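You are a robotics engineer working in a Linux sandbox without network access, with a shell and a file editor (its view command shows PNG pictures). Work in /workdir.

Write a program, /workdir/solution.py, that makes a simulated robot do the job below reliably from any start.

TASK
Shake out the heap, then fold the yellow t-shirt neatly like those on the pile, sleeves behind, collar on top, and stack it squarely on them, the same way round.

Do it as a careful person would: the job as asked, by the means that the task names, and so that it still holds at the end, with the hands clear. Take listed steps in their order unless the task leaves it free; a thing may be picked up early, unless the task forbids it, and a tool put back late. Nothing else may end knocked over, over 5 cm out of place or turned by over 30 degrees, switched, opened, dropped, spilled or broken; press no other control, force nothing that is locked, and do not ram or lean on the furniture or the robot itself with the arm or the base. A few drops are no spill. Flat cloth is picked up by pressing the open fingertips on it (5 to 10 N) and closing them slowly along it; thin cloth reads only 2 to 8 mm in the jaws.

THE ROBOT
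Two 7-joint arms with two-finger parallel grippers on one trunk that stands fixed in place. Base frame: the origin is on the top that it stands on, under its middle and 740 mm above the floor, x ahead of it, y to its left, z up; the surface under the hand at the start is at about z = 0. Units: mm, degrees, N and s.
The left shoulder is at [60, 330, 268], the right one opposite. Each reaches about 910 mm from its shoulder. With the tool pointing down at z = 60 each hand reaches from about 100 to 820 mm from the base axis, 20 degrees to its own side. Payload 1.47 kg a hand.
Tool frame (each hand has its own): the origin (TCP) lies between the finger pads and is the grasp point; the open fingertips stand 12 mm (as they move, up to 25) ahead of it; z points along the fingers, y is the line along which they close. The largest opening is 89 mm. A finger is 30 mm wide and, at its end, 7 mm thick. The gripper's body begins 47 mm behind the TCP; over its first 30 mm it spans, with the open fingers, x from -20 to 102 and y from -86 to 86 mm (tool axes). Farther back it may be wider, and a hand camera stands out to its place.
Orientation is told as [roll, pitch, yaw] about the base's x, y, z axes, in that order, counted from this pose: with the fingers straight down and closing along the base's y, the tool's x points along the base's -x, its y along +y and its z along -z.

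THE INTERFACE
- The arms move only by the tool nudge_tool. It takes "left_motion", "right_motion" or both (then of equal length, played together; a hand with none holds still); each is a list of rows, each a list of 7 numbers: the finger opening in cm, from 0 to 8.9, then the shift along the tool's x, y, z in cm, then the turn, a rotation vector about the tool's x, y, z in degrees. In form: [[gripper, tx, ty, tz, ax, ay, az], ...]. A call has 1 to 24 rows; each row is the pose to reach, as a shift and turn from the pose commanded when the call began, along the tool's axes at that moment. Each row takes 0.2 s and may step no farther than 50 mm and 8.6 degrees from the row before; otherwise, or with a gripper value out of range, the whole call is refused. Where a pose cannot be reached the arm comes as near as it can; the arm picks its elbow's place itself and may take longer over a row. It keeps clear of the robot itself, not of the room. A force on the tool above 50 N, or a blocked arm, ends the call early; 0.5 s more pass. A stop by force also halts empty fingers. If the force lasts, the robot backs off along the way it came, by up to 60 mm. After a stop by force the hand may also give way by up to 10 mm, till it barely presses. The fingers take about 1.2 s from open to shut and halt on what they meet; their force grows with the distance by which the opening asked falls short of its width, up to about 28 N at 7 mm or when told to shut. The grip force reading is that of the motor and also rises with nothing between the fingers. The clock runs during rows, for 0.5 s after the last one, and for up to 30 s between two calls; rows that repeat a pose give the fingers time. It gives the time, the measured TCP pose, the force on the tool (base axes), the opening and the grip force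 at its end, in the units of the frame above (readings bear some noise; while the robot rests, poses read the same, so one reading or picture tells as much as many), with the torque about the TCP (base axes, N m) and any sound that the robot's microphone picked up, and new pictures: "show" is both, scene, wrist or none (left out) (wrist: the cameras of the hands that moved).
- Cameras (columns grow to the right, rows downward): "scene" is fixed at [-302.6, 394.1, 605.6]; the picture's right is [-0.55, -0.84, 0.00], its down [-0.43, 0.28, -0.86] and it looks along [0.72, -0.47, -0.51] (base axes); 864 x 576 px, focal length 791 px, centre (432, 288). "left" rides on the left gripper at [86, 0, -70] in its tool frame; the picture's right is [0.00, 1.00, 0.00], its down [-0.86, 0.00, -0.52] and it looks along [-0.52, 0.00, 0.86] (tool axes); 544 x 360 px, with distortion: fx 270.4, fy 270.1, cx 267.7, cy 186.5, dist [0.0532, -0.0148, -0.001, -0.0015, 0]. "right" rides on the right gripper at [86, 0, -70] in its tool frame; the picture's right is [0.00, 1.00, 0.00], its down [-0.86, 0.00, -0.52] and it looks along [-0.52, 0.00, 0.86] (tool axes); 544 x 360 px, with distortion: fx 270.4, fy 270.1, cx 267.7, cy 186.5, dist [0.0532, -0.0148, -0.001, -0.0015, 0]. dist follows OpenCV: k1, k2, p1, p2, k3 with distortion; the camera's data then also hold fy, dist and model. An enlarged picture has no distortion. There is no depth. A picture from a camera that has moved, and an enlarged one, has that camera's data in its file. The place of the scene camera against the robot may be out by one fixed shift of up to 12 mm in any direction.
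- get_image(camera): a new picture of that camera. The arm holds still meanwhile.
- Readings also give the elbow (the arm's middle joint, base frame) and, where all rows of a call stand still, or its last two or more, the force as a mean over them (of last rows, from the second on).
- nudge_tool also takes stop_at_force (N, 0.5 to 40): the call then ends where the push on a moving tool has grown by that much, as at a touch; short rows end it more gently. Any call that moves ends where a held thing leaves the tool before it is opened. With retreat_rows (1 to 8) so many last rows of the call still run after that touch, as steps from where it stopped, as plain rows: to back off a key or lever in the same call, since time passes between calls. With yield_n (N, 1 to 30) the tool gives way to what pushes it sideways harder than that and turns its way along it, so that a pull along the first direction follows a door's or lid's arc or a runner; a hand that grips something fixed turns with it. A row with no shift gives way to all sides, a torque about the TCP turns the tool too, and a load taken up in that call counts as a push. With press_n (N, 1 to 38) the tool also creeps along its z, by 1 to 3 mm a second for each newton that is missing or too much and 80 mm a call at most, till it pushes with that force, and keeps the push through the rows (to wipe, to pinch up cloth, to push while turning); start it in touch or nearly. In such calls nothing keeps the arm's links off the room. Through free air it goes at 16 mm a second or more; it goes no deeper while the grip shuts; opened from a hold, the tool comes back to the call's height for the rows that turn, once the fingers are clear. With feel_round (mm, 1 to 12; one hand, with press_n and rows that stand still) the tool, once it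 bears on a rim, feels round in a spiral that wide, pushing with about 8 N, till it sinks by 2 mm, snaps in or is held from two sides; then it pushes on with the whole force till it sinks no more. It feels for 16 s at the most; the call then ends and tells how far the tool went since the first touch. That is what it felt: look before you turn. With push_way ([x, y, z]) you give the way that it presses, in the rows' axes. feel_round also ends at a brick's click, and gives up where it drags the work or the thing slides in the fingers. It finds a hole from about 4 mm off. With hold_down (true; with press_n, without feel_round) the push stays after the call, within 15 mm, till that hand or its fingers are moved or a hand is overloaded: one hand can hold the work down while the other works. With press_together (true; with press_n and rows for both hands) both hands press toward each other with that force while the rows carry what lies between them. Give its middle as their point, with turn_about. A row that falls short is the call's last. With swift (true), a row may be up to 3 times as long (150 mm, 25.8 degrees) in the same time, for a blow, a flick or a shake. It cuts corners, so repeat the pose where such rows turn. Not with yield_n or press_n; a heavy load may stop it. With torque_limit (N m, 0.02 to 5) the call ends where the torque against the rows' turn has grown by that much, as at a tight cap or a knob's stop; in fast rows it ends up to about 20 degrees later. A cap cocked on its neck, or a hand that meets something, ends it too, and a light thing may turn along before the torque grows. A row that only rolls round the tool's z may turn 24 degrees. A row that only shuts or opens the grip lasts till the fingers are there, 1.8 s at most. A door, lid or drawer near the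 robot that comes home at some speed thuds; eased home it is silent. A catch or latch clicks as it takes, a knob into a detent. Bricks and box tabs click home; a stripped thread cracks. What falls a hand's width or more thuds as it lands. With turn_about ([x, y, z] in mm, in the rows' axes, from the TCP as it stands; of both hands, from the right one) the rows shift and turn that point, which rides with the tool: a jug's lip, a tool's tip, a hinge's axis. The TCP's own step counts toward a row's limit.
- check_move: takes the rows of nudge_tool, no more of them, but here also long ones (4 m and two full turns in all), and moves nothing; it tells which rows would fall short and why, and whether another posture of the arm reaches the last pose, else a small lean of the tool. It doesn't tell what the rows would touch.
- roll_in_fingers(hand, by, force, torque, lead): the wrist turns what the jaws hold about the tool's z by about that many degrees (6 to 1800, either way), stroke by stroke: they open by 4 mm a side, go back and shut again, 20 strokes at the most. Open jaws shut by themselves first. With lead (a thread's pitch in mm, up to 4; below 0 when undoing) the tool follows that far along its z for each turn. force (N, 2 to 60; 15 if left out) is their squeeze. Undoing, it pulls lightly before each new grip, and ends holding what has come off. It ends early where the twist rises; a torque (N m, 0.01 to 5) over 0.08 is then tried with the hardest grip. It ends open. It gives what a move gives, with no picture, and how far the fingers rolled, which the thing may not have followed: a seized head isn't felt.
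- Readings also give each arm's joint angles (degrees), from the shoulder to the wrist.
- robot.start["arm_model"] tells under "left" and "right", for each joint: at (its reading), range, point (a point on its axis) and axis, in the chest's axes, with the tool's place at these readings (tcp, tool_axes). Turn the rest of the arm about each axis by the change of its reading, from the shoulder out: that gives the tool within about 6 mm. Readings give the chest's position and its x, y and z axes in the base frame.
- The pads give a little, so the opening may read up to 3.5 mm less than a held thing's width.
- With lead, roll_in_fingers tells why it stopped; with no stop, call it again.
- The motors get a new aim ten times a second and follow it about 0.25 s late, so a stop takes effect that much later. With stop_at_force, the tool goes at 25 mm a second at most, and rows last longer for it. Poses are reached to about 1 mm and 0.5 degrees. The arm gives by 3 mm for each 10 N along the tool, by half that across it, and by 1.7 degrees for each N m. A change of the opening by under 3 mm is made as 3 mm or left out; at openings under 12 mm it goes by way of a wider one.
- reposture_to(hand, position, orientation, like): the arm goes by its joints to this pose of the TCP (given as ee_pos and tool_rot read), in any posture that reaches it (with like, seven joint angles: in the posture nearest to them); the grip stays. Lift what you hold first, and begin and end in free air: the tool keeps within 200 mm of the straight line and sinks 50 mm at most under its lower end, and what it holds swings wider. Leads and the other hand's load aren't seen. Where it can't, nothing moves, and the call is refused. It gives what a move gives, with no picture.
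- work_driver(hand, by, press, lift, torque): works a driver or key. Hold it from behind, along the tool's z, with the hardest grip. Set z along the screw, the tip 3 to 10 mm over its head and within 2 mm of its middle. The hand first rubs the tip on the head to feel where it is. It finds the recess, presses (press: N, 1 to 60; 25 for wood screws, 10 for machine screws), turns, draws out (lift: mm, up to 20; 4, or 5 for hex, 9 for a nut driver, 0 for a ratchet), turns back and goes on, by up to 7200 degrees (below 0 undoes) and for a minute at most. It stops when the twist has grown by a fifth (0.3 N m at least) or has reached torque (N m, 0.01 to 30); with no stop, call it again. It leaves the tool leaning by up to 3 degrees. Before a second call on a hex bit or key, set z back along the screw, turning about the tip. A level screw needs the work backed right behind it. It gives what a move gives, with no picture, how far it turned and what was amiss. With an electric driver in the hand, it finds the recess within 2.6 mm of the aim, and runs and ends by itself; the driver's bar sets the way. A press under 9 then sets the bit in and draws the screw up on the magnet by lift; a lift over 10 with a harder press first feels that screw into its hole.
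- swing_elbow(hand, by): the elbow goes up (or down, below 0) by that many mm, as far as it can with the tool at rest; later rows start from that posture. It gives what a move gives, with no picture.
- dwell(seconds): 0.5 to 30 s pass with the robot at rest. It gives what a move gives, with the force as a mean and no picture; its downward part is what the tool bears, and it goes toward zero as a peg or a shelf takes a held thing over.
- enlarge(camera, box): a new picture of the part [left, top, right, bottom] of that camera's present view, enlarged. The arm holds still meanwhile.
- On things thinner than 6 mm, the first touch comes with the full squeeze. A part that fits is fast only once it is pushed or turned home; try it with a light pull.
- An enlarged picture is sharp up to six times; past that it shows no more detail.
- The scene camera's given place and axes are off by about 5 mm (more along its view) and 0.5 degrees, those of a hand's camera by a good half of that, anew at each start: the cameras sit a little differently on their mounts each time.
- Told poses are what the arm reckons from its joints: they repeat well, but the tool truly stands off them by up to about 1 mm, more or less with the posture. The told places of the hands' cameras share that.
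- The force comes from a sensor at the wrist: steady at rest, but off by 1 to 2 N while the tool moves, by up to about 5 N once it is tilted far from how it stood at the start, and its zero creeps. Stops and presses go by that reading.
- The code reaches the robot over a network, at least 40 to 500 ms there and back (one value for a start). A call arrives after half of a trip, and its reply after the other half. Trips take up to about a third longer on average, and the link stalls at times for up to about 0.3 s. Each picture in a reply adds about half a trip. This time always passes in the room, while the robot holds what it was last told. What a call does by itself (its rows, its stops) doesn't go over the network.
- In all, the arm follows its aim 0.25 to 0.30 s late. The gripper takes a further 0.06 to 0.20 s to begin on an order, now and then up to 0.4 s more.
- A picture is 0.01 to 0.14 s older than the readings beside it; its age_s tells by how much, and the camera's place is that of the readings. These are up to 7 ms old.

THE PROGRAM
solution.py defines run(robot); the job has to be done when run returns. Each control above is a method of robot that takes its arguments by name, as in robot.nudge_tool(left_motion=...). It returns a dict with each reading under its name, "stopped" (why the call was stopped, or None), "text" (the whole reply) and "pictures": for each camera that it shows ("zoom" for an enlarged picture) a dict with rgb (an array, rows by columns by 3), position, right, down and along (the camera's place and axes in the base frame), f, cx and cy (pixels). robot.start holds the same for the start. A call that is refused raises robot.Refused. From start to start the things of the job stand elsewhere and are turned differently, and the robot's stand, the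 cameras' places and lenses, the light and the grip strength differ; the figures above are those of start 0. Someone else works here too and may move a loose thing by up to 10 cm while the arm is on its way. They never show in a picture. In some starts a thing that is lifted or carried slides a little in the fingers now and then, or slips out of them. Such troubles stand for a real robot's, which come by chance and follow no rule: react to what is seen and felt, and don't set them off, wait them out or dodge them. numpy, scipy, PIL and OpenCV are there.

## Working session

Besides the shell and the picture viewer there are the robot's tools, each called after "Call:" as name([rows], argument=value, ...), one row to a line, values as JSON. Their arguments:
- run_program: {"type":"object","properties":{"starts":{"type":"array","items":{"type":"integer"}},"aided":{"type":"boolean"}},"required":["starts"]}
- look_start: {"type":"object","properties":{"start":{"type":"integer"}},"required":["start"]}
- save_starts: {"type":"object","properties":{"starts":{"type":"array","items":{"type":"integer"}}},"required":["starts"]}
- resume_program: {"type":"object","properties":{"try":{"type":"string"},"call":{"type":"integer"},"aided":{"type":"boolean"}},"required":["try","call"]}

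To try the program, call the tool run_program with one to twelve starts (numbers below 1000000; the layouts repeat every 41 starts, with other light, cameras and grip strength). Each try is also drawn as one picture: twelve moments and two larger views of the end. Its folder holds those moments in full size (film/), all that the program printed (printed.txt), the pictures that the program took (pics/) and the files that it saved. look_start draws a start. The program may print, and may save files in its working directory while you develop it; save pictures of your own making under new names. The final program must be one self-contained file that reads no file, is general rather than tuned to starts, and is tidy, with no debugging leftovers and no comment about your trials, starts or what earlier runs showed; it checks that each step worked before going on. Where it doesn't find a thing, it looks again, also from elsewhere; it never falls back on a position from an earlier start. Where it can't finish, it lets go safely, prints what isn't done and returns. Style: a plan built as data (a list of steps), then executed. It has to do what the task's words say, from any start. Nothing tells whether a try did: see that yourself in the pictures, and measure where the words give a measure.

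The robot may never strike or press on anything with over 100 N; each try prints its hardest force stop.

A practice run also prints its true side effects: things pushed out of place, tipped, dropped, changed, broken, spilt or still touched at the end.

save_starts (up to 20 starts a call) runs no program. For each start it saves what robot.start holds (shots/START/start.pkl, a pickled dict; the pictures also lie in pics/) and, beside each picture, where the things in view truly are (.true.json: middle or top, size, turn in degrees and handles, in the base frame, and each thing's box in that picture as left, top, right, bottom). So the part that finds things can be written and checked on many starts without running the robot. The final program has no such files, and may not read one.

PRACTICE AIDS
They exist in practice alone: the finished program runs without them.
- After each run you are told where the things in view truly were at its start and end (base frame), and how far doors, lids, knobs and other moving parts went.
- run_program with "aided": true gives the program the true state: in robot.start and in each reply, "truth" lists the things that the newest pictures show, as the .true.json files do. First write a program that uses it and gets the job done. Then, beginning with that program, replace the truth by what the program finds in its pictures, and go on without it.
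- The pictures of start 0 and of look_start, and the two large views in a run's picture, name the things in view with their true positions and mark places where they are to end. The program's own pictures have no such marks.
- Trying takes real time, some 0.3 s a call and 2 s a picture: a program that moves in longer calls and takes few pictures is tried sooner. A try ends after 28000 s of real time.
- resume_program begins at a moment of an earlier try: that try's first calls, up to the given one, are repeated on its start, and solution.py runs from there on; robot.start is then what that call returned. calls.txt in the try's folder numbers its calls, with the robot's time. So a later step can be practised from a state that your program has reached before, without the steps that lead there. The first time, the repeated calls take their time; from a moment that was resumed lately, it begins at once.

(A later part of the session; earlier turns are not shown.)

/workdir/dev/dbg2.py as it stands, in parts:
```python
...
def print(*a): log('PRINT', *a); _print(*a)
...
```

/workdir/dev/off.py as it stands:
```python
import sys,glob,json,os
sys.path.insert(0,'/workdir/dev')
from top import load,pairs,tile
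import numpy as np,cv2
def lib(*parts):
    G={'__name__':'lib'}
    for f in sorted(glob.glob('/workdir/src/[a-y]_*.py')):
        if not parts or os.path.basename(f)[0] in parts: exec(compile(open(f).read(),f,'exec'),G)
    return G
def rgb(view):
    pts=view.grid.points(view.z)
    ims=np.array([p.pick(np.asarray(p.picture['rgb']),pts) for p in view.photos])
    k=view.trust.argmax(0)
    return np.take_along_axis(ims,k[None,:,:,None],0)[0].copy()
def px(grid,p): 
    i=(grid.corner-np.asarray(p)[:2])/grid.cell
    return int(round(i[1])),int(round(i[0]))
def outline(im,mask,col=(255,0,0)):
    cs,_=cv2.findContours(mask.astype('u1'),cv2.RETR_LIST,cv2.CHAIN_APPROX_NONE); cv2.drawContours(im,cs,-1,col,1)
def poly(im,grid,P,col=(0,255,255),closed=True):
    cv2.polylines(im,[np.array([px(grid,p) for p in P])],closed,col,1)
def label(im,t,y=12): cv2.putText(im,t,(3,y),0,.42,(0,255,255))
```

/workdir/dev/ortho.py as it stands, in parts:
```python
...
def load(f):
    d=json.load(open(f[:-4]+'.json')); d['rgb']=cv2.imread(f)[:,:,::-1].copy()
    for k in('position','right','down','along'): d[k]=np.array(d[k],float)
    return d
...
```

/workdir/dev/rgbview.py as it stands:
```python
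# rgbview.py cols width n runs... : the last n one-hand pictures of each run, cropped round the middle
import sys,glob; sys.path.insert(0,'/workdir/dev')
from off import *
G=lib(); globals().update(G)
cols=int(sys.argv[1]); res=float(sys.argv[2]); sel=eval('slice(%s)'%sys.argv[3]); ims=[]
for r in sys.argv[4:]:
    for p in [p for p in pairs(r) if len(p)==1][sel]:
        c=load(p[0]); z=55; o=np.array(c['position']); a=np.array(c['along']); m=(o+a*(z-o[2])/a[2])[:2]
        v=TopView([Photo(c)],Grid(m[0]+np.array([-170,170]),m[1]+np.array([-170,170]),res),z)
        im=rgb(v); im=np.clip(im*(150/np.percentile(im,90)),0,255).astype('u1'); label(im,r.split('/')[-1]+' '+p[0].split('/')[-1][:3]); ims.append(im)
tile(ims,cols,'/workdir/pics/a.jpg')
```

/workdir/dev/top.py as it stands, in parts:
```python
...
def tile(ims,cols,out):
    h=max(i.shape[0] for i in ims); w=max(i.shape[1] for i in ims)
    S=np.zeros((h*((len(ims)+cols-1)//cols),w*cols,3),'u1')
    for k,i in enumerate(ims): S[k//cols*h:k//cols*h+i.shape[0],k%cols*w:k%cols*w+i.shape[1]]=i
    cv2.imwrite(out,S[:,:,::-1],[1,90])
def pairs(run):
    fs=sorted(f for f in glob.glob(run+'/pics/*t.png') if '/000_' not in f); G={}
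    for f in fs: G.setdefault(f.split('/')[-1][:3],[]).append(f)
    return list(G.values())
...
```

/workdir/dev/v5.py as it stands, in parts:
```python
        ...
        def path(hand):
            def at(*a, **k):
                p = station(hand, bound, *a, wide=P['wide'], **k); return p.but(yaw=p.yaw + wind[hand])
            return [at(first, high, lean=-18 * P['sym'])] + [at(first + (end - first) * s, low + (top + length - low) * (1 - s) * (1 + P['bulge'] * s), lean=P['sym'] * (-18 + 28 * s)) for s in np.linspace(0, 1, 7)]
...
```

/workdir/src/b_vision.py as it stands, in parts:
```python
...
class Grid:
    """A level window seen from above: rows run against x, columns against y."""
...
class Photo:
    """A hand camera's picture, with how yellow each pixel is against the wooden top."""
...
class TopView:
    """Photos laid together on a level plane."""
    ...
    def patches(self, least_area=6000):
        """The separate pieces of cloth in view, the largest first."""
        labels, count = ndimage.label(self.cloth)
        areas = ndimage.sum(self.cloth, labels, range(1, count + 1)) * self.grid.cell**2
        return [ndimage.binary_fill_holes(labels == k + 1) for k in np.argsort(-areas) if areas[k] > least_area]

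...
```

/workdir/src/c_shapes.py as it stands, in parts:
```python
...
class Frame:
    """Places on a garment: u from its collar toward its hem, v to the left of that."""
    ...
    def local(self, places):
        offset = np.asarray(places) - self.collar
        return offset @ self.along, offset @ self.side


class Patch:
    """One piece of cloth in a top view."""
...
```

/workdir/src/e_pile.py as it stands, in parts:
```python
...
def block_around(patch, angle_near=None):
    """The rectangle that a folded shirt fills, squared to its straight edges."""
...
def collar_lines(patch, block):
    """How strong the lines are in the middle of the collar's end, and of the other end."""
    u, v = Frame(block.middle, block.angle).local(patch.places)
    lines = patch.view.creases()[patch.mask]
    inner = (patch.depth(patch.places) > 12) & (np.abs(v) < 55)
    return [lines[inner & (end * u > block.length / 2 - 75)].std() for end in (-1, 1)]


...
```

View /workdir/pics/a.jpg

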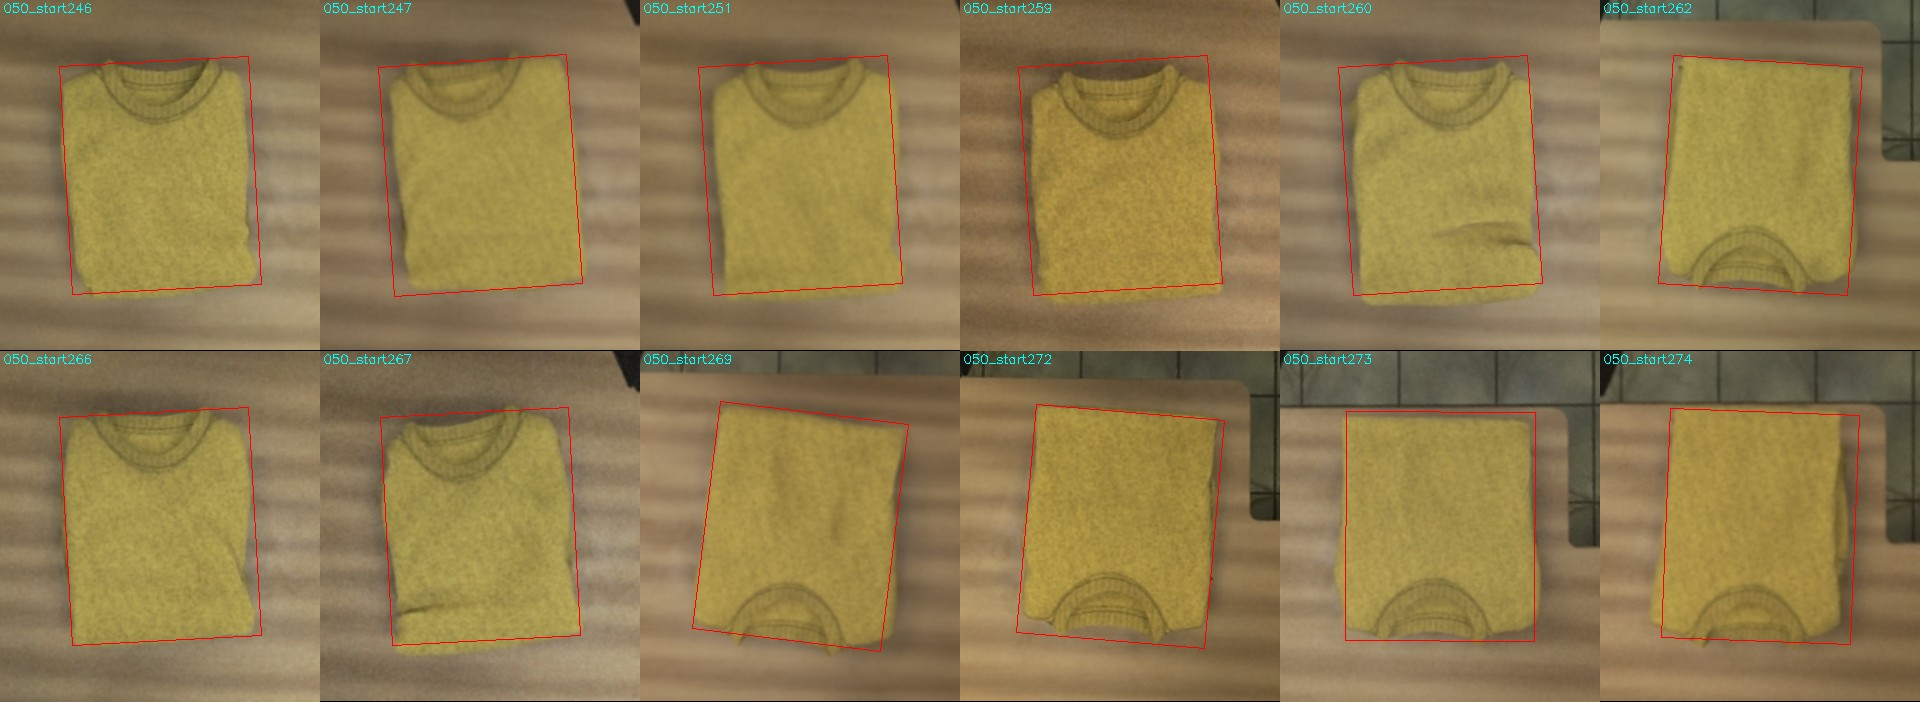

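```bash
cd /workdir && python dev/rgbview.py 4 0.75 " -1,None" runs/050_* ; ls runs/050_start260 runs/050_start260/film; cat runs/050_start260/printed.txt; cat src/g_job.py
```

```text
runs/050_start260:
calls.txt
film
film.png
pics
printed.txt
solution.py

runs/050_start260/film:
00_0s.png
01_17s.png
02_54s.png
03_75s.png
04_93s.png
05_115s.png
06_150s.png
07_179s.png
08_219s.png
09_264s.png
10_331s.png
11_391s.png


# The plan

BENCH = Grid((20, 620), (-390, 390), 1.5)
ROOM = Grid((-150, 620), (-800, 800), 4)
LOOKOUTS = ((330, 110), (260, 200), (400, 280))
BARE_PILE_AREA = 35000
STAGE_SLACK, HOME_SLACK = (45, 25, 9), (24, 24, 12)
NEAREST_X, HALF_FOLD_X = 90, 320
MOST_PUSHES, MOST_SETBACKS = 6, 30


def lookout(hand, place=LOOKOUTS[0]):
    return Pose.at((place[0], SIDE[hand] * place[1]), 440, 0, (26, 0), OPEN)


def by_hands(tips):
    return dict(zip(HANDS, sorted(tips, key=lambda tip: -tip[1])))


class Job:
    """The steps of the job, and the checks that tell whether each has worked."""

    def __init__(self, robot):
        self.hands = Folder(robot)
        self.shirt = self.frame = self.packet = self.stack = None
        self.pile = self.pile_hand = self.home = self.lane = None
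        self.hem_side, self.last_corner, self.broken_shakes, self.flaw_allowed = -1, None, 0, 1.0

    def photos(self, place):
        hands = self.hands
        for hand in HANDS:
            if abs(hands.pose[hand].y) > 350 or abs(hands.joints(hand)[0] - SHOULDER_TURN) > 110:
                hands.swing(hand, lookout(hand), hands.upright(hand, lookout(hand), SHOULDER_TURN))
        hands.go_to({hand: lookout(hand, place) for hand in HANDS}, show="wrist")
        photos = [Photo(hands.reply["pictures"][hand]) for hand in HANDS]
        hands.square_elbows()
        return photos

    def look(self, z=3):
        """Finds the shirt on the table, from other places too if need be; it stays None if there is none."""
        self.shirt = None
        for place in LOOKOUTS:
            view = TopView(self.photos(place), BENCH, z)
            view.cloth &= ~BENCH.fill(self.pile.outline(25))
            patches = [Patch(view, mask) for mask in view.patches(12000)]
            if patches:
                self.shirt = min(patches, key=lambda patch: abs(patch.middle[1]))
                return
        raise Setback("the shirt is not to be seen")

    def pile_patch(self, place, z):
        """The pile from straight above, from a second and a third place if it does not show whole."""
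        for shift in ((0, 0), (50, 30), (-40, -30)):
            view = self.hands.view_from_above(self.pile_hand, place + shift, z)
            patch = min((Patch(view, mask) for mask in view.patches(15000)), default=None,
                        key=lambda patch: np.linalg.norm(patch.middle - place))
            if patch and patch.area > 30000 and np.linalg.norm(patch.middle - place) < 70:
                return patch
            place = patch.middle if patch else place
        raise Setback("the pile is not to be seen")

    def look_at_pile(self):
        patch = self.pile_patch(self.pile.middle, STACK_TOP if self.stack else PILE_TOP)
        block = block_around(patch, self.pile.angle)
        self.pile = (block.moved_like(self.stack.block, self.stack.pile) if self.stack else block)._replace(**PILE_SIZE)

    def find_pile(self):
        for place in LOOKOUTS:
            view = TopView(self.photos(place), ROOM, PILE_TOP)
            middles = [ROOM.places(mask).mean(0) for mask in view.patches(8000)]
            if len(middles) > 1:
                middle = max(middles, key=lambda middle: abs(middle[1]))
                self.pile_hand = "left" if middle[1] > 0 else "right"
                patch = self.pile_patch(middle, PILE_TOP)
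                block = block_around(patch)
                near, far = collar_lines(patch, block)
                self.pile = block._replace(angle=block.angle + 180 * (far > near), **PILE_SIZE)
                self.lane = table_end(patch) - 55
                return

    def pile_is_known(self):
        return self.pile is not None

    @property
    def collar_side(self):
        """The end along x at which the collar of the open shirt has to lie, to end up like the pile's."""
        return 1 if self.pile.along[0] > 0 else -1

    def shake_out(self):
        """Shakes the shirt by its farthest tips; where that has not opened it, by the corners that hung lowest."""
        self.look()
        ends, lay = self.shirt.far_ends(), SLEEVE_LAYS[1]
        if self.lies_flat(slack=14):
            ends = list(self.sleeve_tips().values())
        elif self.last_corner is not None:
            ends = self.shirt.tip(self.last_corner - self.shirt.middle, self.last_corner), self.shirt.tip((-1, 0))
            lay = CORNER_LAY
        self.last_corner, self.broken_shakes = None, self.broken_shakes + 1
        self.hands.shake_by_sleeves(self.shirt, by_hands(ends), lay)
        self.last_corner = self.hands.pose["left" if ends[1][1] > ends[0][1] else "right"].xy
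        self.hem_side, self.broken_shakes = -1, 0
        self.look()

    def hem_shows(self):
        corners = hem_corners(self.shirt, np.array([self.hem_side, 0.0]))
        return self.shirt.area > 72000 and 265 < np.linalg.norm(corners["left"] - corners["right"]) < 350

    def spread(self):
        """Hangs the shirt by its hem and lays it flat; a far hem is then unrolled by drawing the shirt near."""
        self.last_corner = None
        self.hands.shake_by_hem(self.shirt, self.hem_side)
        self.look()
        near = self.shirt.tip((-1, 0))[0]
        spots = [(near + 55, self.shirt.middle[1] + side * 105) for side in (1, -1)]
        if self.hem_side > 0 and near > NEAREST_X + 15 and self.shirt.depth(spots).min() > 5:
            self.hands.drag(by_hands(np.array(spots)), np.array([NEAREST_X - near, 0]))
            self.look()

    def lies_flat(self, folded_sides=(), slack=7):
        angles = [90 + 90 * self.collar_side] if folded_sides else range(0, 360, 45)
        frame, misses = fit_outline(self.shirt, folded_sides, angles)
        if misses.mean() > slack or misses.max() > 4.5 * slack:
            return False
        self.frame = frame
        return True

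    def sleeve_tips(self):
        return by_hands(self.shirt.tip(side * self.frame.side, self.frame.place(130, side * 200)) for side in (1, -1))

    def shows_front(self):
        return front_neckline(self.shirt.view, self.frame, (58, 84), 10)[0] > 0.018

    def askew(self):
        """By how much the open shirt is turned from the way that it has to lie."""
        return abs(wrap(self.frame.angle - 90 - 90 * self.collar_side))

    def turn(self):
        """Lays the open shirt smooth and face down, with its collar at the right end."""
        if self.lies_turned():
            return
        face_up, askew, tips = self.shows_front(), self.askew(), self.sleeve_tips()
        if face_up == (askew < 90):
            left_at = self.hands.turn_by_sleeves(self.shirt, tips)
            self.look()
            tips = {OTHER[hand]: self.shirt.tip(left_at[hand] - left_at[OTHER[hand]], left_at[hand]) for hand in HANDS}
        if face_up or askew > 30:
            self.hands.shake_by_sleeves(self.shirt, tips, SLEEVE_LAYS[self.collar_side])
            self.look()
        self.hem_side = -self.collar_side
        if self.hem_shows():
            self.spread()

    def lies_turned(self):
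        return self.lies_flat(slack=4.6) and self.askew() < 12 and not self.shows_front()

    def fold_side(self, side, sleeve_landing):
        frame = centred_on_collar(self.shirt, self.frame)
        outward = side * frame.side
        sleeve = np.clip(frame.local(self.shirt.tip(outward, frame.place(130, side * 200)))[0], 90, 150) - 15
        flaps = [Flap(self.shirt.edge(frame.place(u), outward), frame.place(u, side * (PACKET_HALF_WIDTH + bend)), z)
                 for u, bend, z in ((sleeve, 8, sleeve_landing), (SHIRT_LENGTH - 28, 3, 14))]
        self.hands.fold(flaps, -outward, SIDE_BITE)
        self.look(8)

    def fold_in_half(self):
        """Folds the far end over onto the near one, so that the collar's half has the packet's length."""
        frame = self.frame
        way = frame.along * self.collar_side
        crease = frame.place(frame.local(self.shirt.tip(-frame.along))[0] + PACKET_LENGTH + 17)
        flaps = [Flap(self.shirt.edge(frame.place(200, v), -way), crease, 26) for v in (70, -70)]
        self.hands.fold(flaps, way, END_BITE, np.clip(HALF_FOLD_X - crease[0], 0, 65))
        self.look(22)

    def is_packet(self):
        packet = self.packet = block_around(self.shirt, 0)
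        return (160 < packet.length < 255 and abs(packet.width - 2 * PACKET_HALF_WIDTH) < 22
                and self.shirt.area > 0.82 * packet.length * packet.width)

    def stage(self):
        side = SIDE[self.pile_hand]
        return self.pile._replace(middle=np.multiply(STAGE, [1, side]), angle=wrap(3 * side, self.pile.angle, 180))

    def push_pile(self, goal, slack):
        """Pushes the pile toward a goal, looking after each push, till it is there or no push would help."""
        for _ in range(MOST_PUSHES):
            trip = Trip(goal, slack, max(self.lane, self.home.middle[0] + 15), not self.stack)
            end = self.pile.off(goal, slack) > 1 and self.hands.push(self.pile_hand, self.pile, trip)
            if not end:
                return
            self.pile = end
            self.look_at_pile()

    def push_pile_near(self):
        self.look_at_pile()
        self.home = self.home or self.pile
        self.push_pile(self.stage(), STAGE_SLACK)

    def both_are_ready(self):
        return self.pile.off(self.stage(), STAGE_SLACK) < NEAR_ENOUGH and self.is_packet()

    def stack_packet(self):
        self.look(22)
        if not self.is_packet():
            raise Setback("the packet has come undone")
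        self.hands.carry(self.shirt, self.packet, self.pile)
        self.look_at_stack()

    def look_at_stack(self):
        patch = self.pile_patch(self.pile.middle, STACK_TOP)
        stack = Stack(block_around(patch, self.pile.angle), self.pile, stack_flaw(patch, self.pile))
        self.stack = None if patch.area < BARE_PILE_AREA and stack.flaw < 1 else stack

    def is_stacked(self):
        return self.stack is not None and self.stack.flaw < self.flaw_allowed

    def push_pile_back(self):
        self.look_at_pile()
        self.push_pile(self.home, HOME_SLACK)

    def pile_is_home(self):
        return self.home is None or self.pile.off(self.home, HOME_SLACK) < NEAR_ENOUGH

    def survey(self):
        """Looks for the shirt on the table, and else on the pile."""
        with suppress(Setback, self.hands.robot.Refused):
            if not self.is_stacked():
                self.look(8)
        with suppress(Setback, self.hands.robot.Refused):
            if not (self.shirt or self.stack or self.pile_is_home()):
                self.look_at_stack()

    def gather(self):
        """Takes the shirt up wherever it lies, from the pile too, and lays it across the bench."""
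        spot = self.shirt.places[self.shirt.depth(self.shirt.places).argmax()] if self.shirt else self.pile.middle
        self.flaw_allowed += 0.15 * (self.stack is not None)
        self.stack, self.last_corner, self.broken_shakes = None, None, 0
        self.hands.gather(spot, -SIDE[self.pile_hand])
        self.look()

    def lies_clear(self):
        return self.pile.gap_to(self.shirt.rim.T).min() > 35


Step = namedtuple("Step", "name action check")

PUSH_NEAR = Step("push the pile near", Job.push_pile_near, Job.both_are_ready)
PUT_BACK = Step("push the pile back", Job.push_pile_back, Job.pile_is_home)
GATHER = Step("gather the shirt up", Job.gather, Job.lies_clear)
FOLD = [
    Step("shake out the heap", Job.shake_out, Job.hem_shows),
    Step("spread the shirt", Job.spread, Job.lies_flat),
    Step("turn it face down", Job.turn, Job.lies_turned),
    Step("fold one side in", partial(Job.fold_side, side=1, sleeve_landing=16),
         partial(Job.lies_flat, folded_sides=(1,))),
    Step("fold the other side in", partial(Job.fold_side, side=-1, sleeve_landing=28),
         partial(Job.lies_flat, folded_sides=(1, -1))),
    Step("fold it in half", Job.fold_in_half, Job.is_packet),
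    PUSH_NEAR,
    Step("stack the shirt", Job.stack_packet, Job.is_stacked),
]
PLAN = [Step("find the pile", Job.find_pile, Job.pile_is_known), *FOLD, PUT_BACK]


def attempt(job, step):
    """Does a step and tells whether it has worked; if not, the hands are left empty."""
    try:
        step.action(job)
        if step.check(job):
            return True
        print(f"{step.name}: it has not come out right")
    except (Setback, job.hands.robot.Refused) as setback:
        print(f"{step.name}: {setback}")
        job.hands.let_go()
    return False


def steps_left(job, failed, stuck):
    """The plan from here on, by a fresh look at how far the job has come; when stuck, the folding begins anew."""
    if not job.pile_is_known():
        return PLAN
    job.survey()
    if job.is_stacked():
        return [PUT_BACK]
    tried = FOLD[:FOLD.index(failed) + 1] if job.shirt and failed in FOLD and not stuck else []
    done = max((number for number, step in enumerate(tried, 1) if step.check(job)), default=0)
    if PUSH_NEAR in FOLD[done + 1:] and not job.pile_is_home():
        in_the_way = not job.lies_clear() if job.shirt else job.stack
        return [*([GATHER] if in_the_way else []), PUT_BACK, *PLAN[1:]]
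    if job.shirt and job.broken_shakes > 1:
        return [GATHER, *PLAN[1:]]
    return PLAN[1 + done:]


def run(robot):
    job, steps, failures = Job(robot), PLAN, [None]
    while steps and len(failures) <= MOST_SETBACKS:
        if attempt(job, steps[0]):
            steps = steps[1:]
        else:
            failures.append(steps[0])
            steps = steps_left(job, steps[0], failures[-1] is failures[-2])
    if job.pile_is_home() or attempt(job, PUT_BACK):
        steps = [step for step in steps if step is not PUT_BACK]
    for step in steps:
        print("Not done:", step.name)
```

View /workdir/pics/a.jpg

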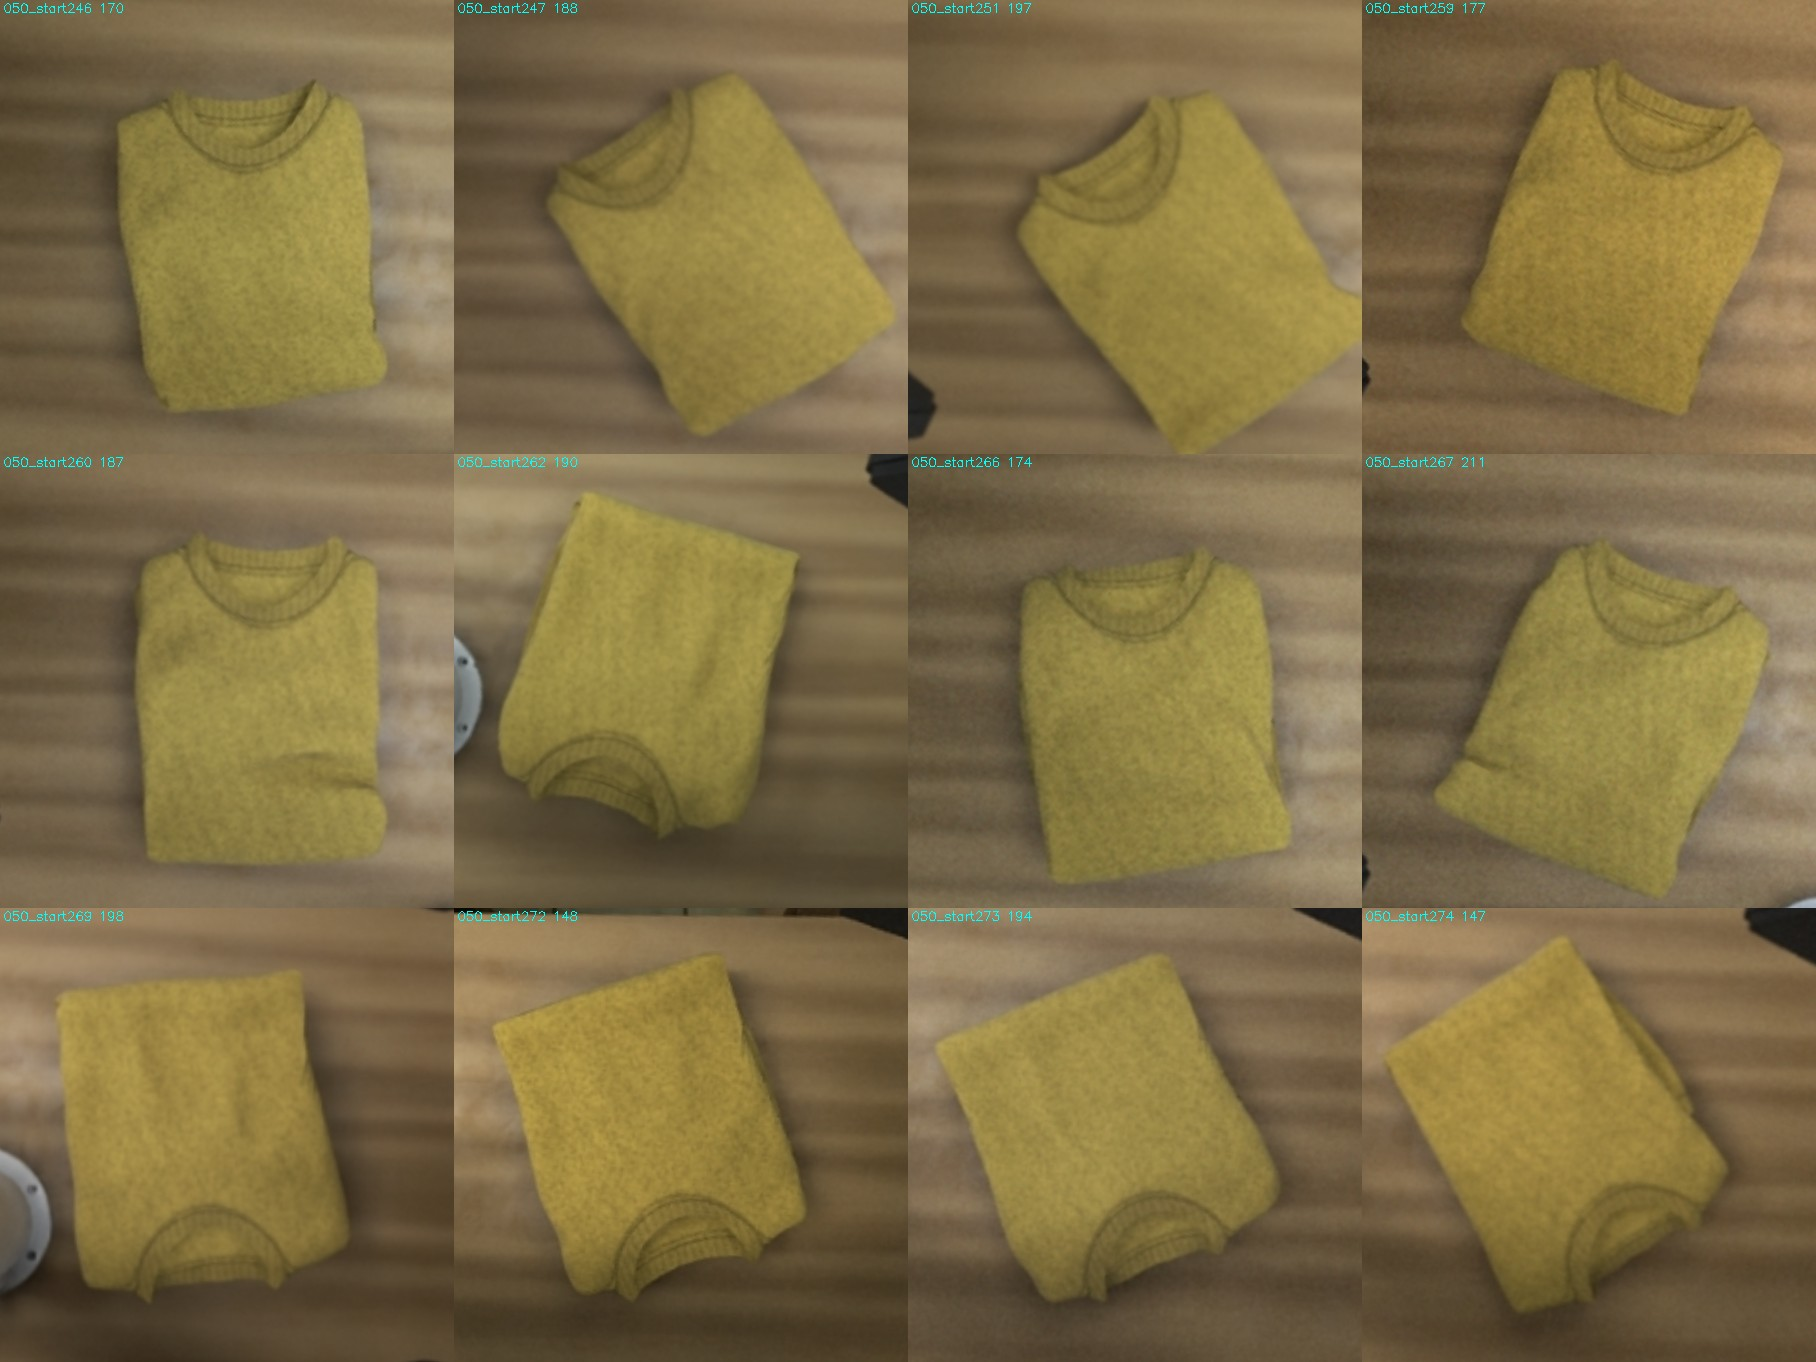

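```bash
cd /workdir && cat dev/measure.py; cat dev/rgbview.py; ls runs/050_start251/pics | tail -8; tail -15 runs/050_start251/calls.txt | cut -c1-220
```

```text
# measure.py runs... : unaided runs; the last stack against the bare pile as seen from the same place just before
import sys,re; sys.path.insert(0,'/workdir/dev')
from off import *
G=lib(); G.pop('__name__'); globals().update(G)
def patch_at(f,z,mid=None,cell=1.0):
    c=load(f); o=np.array(c['position']); a=np.array(c['along']); m=(o+a*(55-o[2])/a[2])[:2] if mid is None else mid
    v=TopView([Photo(c)],Grid(m[0]+np.array([-175,175]),m[1]+np.array([-160,160]),cell),z)
    return min((Patch(v,k) for k in v.patches(15000)),key=lambda p:np.linalg.norm(p.middle-m))
ims=[]
print(' '*14,'size L,W   d size | edges: collar fold left right | angle | collar v (pile, own) | beyond own rectangle | rough')
for r in sys.argv[1:]:
    P=pairs(r); k=max(i for i,p in enumerate(P) if len(p)==2); j=max(i for i in range(k) if len(P[i])==1)
    bare=patch_at(P[j][0],42); pile=block_around(bare,0); near,far=collar_lines(bare,pile); pile=pile._replace(angle=pile.angle+180*(far>near))
    p=patch_at(P[k+1][0],58,pile.middle); fr=Frame(pile.middle,pile.angle); b=block_around(p,pile.angle)
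    u,v=fr.local(p.rim); d,nu,nv=front_neckline(p.view,fr,(-82,-10),50); own=Frame(b.middle,b.angle)
    ou,ov=own.local(p.rim); out=np.abs(ov).max()-b.width/2
    body=(p.depth(p.places)>20)&(fr.local(p.places)[0]>nu+18); rough=np.percentile(np.abs(p.view.creases(3)[p.mask][body]),98)
    e=[-u.min()-114.5,u.max()-114.5,v.max()-94.5,-v.min()-94.5]
    print(r[5:].ljust(14),'%4.0f %4.0f  %4.0f %4.0f |'%(np.ptp(u),np.ptp(v),np.ptp(u)-229,np.ptp(v)-189),*['%5.0f'%x for x in e],'| %4.0f | %4.0f %4.0f | %4.0f | %.3f'%(wrap(b.angle-pile.angle),nv,own.local(fr.place(nu,nv))[1],out,rough),'arc u',nu, 'flaw %.2f'%stack_flaw(patch_at(P[k+1][0],62,pile.middle,1.5),pile._replace(**PILE_SIZE)))
    im=rgb(p.view); im=np.clip(im*(160/np.percentile(im,90)),0,255).astype('u1'); poly(im,p.grid,pile._replace(length=229,width=189).outline(0),(255,0,0)); label(im,r[5:]); ims.append(im)
tile(ims,6,'/workdir/pics/a.jpg')
# rgbview.py cols width n runs... : the last n one-hand pictures of each run, cropped round the middle
import sys,glob; sys.path.insert(0,'/workdir/dev')
from off import *
G=lib(); globals().update(G)
cols=int(sys.argv[1]); res=float(sys.argv[2]); sel=eval('slice(%s)'%sys.argv[3]); ims=[]
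for r in sys.argv[4:]:
    for p in [p for p in pairs(r) if len(p)==1][sel]:
        c=load(p[0]); z=55; o=np.array(c['position']); a=np.array(c['along']); m=(o+a*(z-o[2])/a[2])[:2]
        v=TopView([Photo(c)],Grid(m[0]+np.array([-170,170]),m[1]+np.array([-170,170]),res),z)
        im=rgb(v); im=np.clip(im*(150/np.percentile(im,90)),0,255).astype('u1'); label(im,r.split('/')[-1]+' '+p[0].split('/')[-1][:3]); ims.append(im)
tile(ims,cols,'/workdir/pics/a.jpg')
179_right.json
179_right.png
187_left.json
187_left.png
189_left.json
189_left.png
197_left.json
197_left.png
147 363.1 s nudge_tool
148 366.6 s nudge_tool
149 366.9 s check_move
150 371.6 s nudge_tool
151 377.6 s reposture_to
152 379.5 s nudge_tool
153 380.8 s reposture_to
154 381.8 s nudge_tool
155 385.8 s reposture_to
156 386.1 s check_move
157 387.7 s nudge_tool
158 391.6 s nudge_tool
159 395.0 s nudge_tool
160 397.8 s reposture_to
161 398.8 s nudge_tool
```

View /workdir/runs/050_start251/film.png

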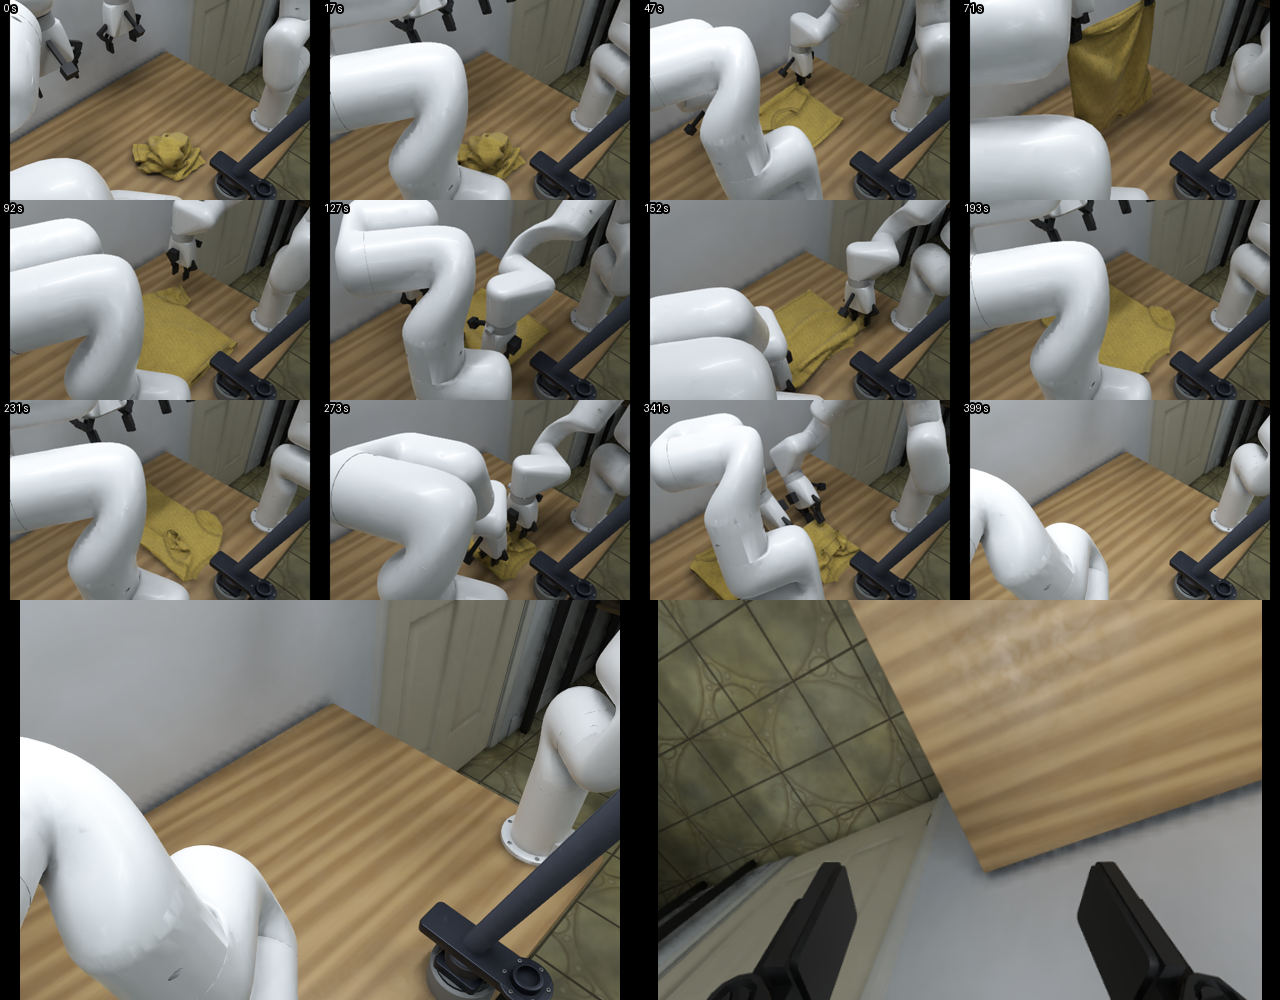

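```bash
cd /workdir && cat > dev/endmeasure.py <<'EOF'
# endmeasure.py runs... : the stack as last seen (after the push home), beside how it was right after stacking
import sys,re; sys.path.insert(0,'/workdir/dev')
from off import *
G=lib(); G.pop('__name__'); globals().update(G)
def patch_at(f,z,mid=None,cell=1.0):
    c=load(f); o=np.array(c['position']); a=np.array(c['along']); m=(o+a*(55-o[2])/a[2])[:2] if mid is None else mid
    v=TopView([Photo(c)],Grid(m[0]+np.array([-215,215]),m[1]+np.array([-215,215]),cell),z)
    return min((Patch(v,k) for k in v.patches(15000)),key=lambda p:np.linalg.norm(p.middle-m))
def upright(p):
    b=block_around(p,0); near,far=collar_lines(p,b); b=b._replace(angle=b.angle+180*(far>near)); fr=Frame(b.middle,b.angle)
    u,v=fr.local(p.rim)
    im=rgb(p.view); im=np.clip(im*(160/np.percentile(im,90)),0,255).astype('u1')
    poly(im,p.grid,b._replace(length=229,width=189).outline(0),(255,0,0))
    c=np.array(p.grid.cells(b.middle)).ravel() if hasattr(p.grid,'cells') else None
    ys,xs=np.nonzero(p.mask); c=(xs.mean(),ys.mean())
    best=None
    M=cv2.getRotationMatrix2D(c,-(b.angle-180),1); M[:,2]+=np.array([140,150])-c
    return b,u,v,cv2.warpAffine(im,M,(280,300))
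ims=[]
for r in sys.argv[1:]:
    P=pairs(r); k=max(i for i,p in enumerate(P) if len(p)==2); row=[]
    for f in (P[k+1][0],P[-1][0]):
        b,u,v,im=upright(patch_at(f,58)); label(im,r[5:]+' '+f.split('/')[-1][:3]); ims.append(im)
        row.append('block %3.0f x %3.0f  extent %3.0f x %3.0f  beyond own: side %2.0f end %2.0f'%(b.length,b.width,np.ptp(u),np.ptp(v),np.abs(v).max()-b.width/2,np.abs(u).max()-b.length/2))
    print(r[5:],' | '.join(row))
tile(ims,6,'/workdir/pics/a.jpg')
EOF
python dev/endmeasure.py runs/050_*
```

```text
050_start246 block 237 x 178  extent 237 x 184  beyond own: side  3 end  0 | block 239 x 179  extent 239 x 186  beyond own: side  4 end  0
050_start247 block 235 x 177  extent 235 x 181  beyond own: side  2 end -0 | block 236 x 176  extent 236 x 180  beyond own: side  3 end  0
050_start251 block 236 x 176  extent 236 x 186  beyond own: side  5 end  0 | block 237 x 176  extent 237 x 185  beyond own: side  5 end  0
050_start259 block 234 x 180  extent 234 x 187  beyond own: side  4 end  0 | block 236 x 181  extent 237 x 188  beyond own: side  4 end  0
050_start260 block 243 x 175  extent 243 x 185  beyond own: side  6 end  0 | block 244 x 176  extent 244 x 183  beyond own: side  5 end  0
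050_start262 block 234 x 182  extent 234 x 192  beyond own: side  5 end -0 | block 237 x 184  extent 236 x 194  beyond own: side  5 end -0
050_start266 block 235 x 180  extent 235 x 191  beyond own: side  7 end  0 | block 236 x 182  extent 236 x 190  beyond own: side  5 end -0
050_start267 block 239 x 179  extent 239 x 188  beyond own: side  5 end -0 | block 240 x 180  extent 240 x 189  beyond own: side  6 end -0
050_start269 block 240 x 188  extent 240 x 199  beyond own: side  5 end -0 | block 241 x 190  extent 240 x 202  beyond own: side  6 end -0
050_start272 block 227 x 182  extent 227 x 189  beyond own: side  4 end  0 | block 229 x 183  extent 229 x 189  beyond own: side  3 end  0
050_start273 block 225 x 191  extent 226 x 202  beyond own: side  6 end  0 | block 226 x 192  extent 226 x 203  beyond own: side  6 end -0
050_start274 block 243 x 179  extent 242 x 189  beyond own: side  7 end -0 | block 245 x 182  extent 245 x 194  beyond own: side  8 end  0
```

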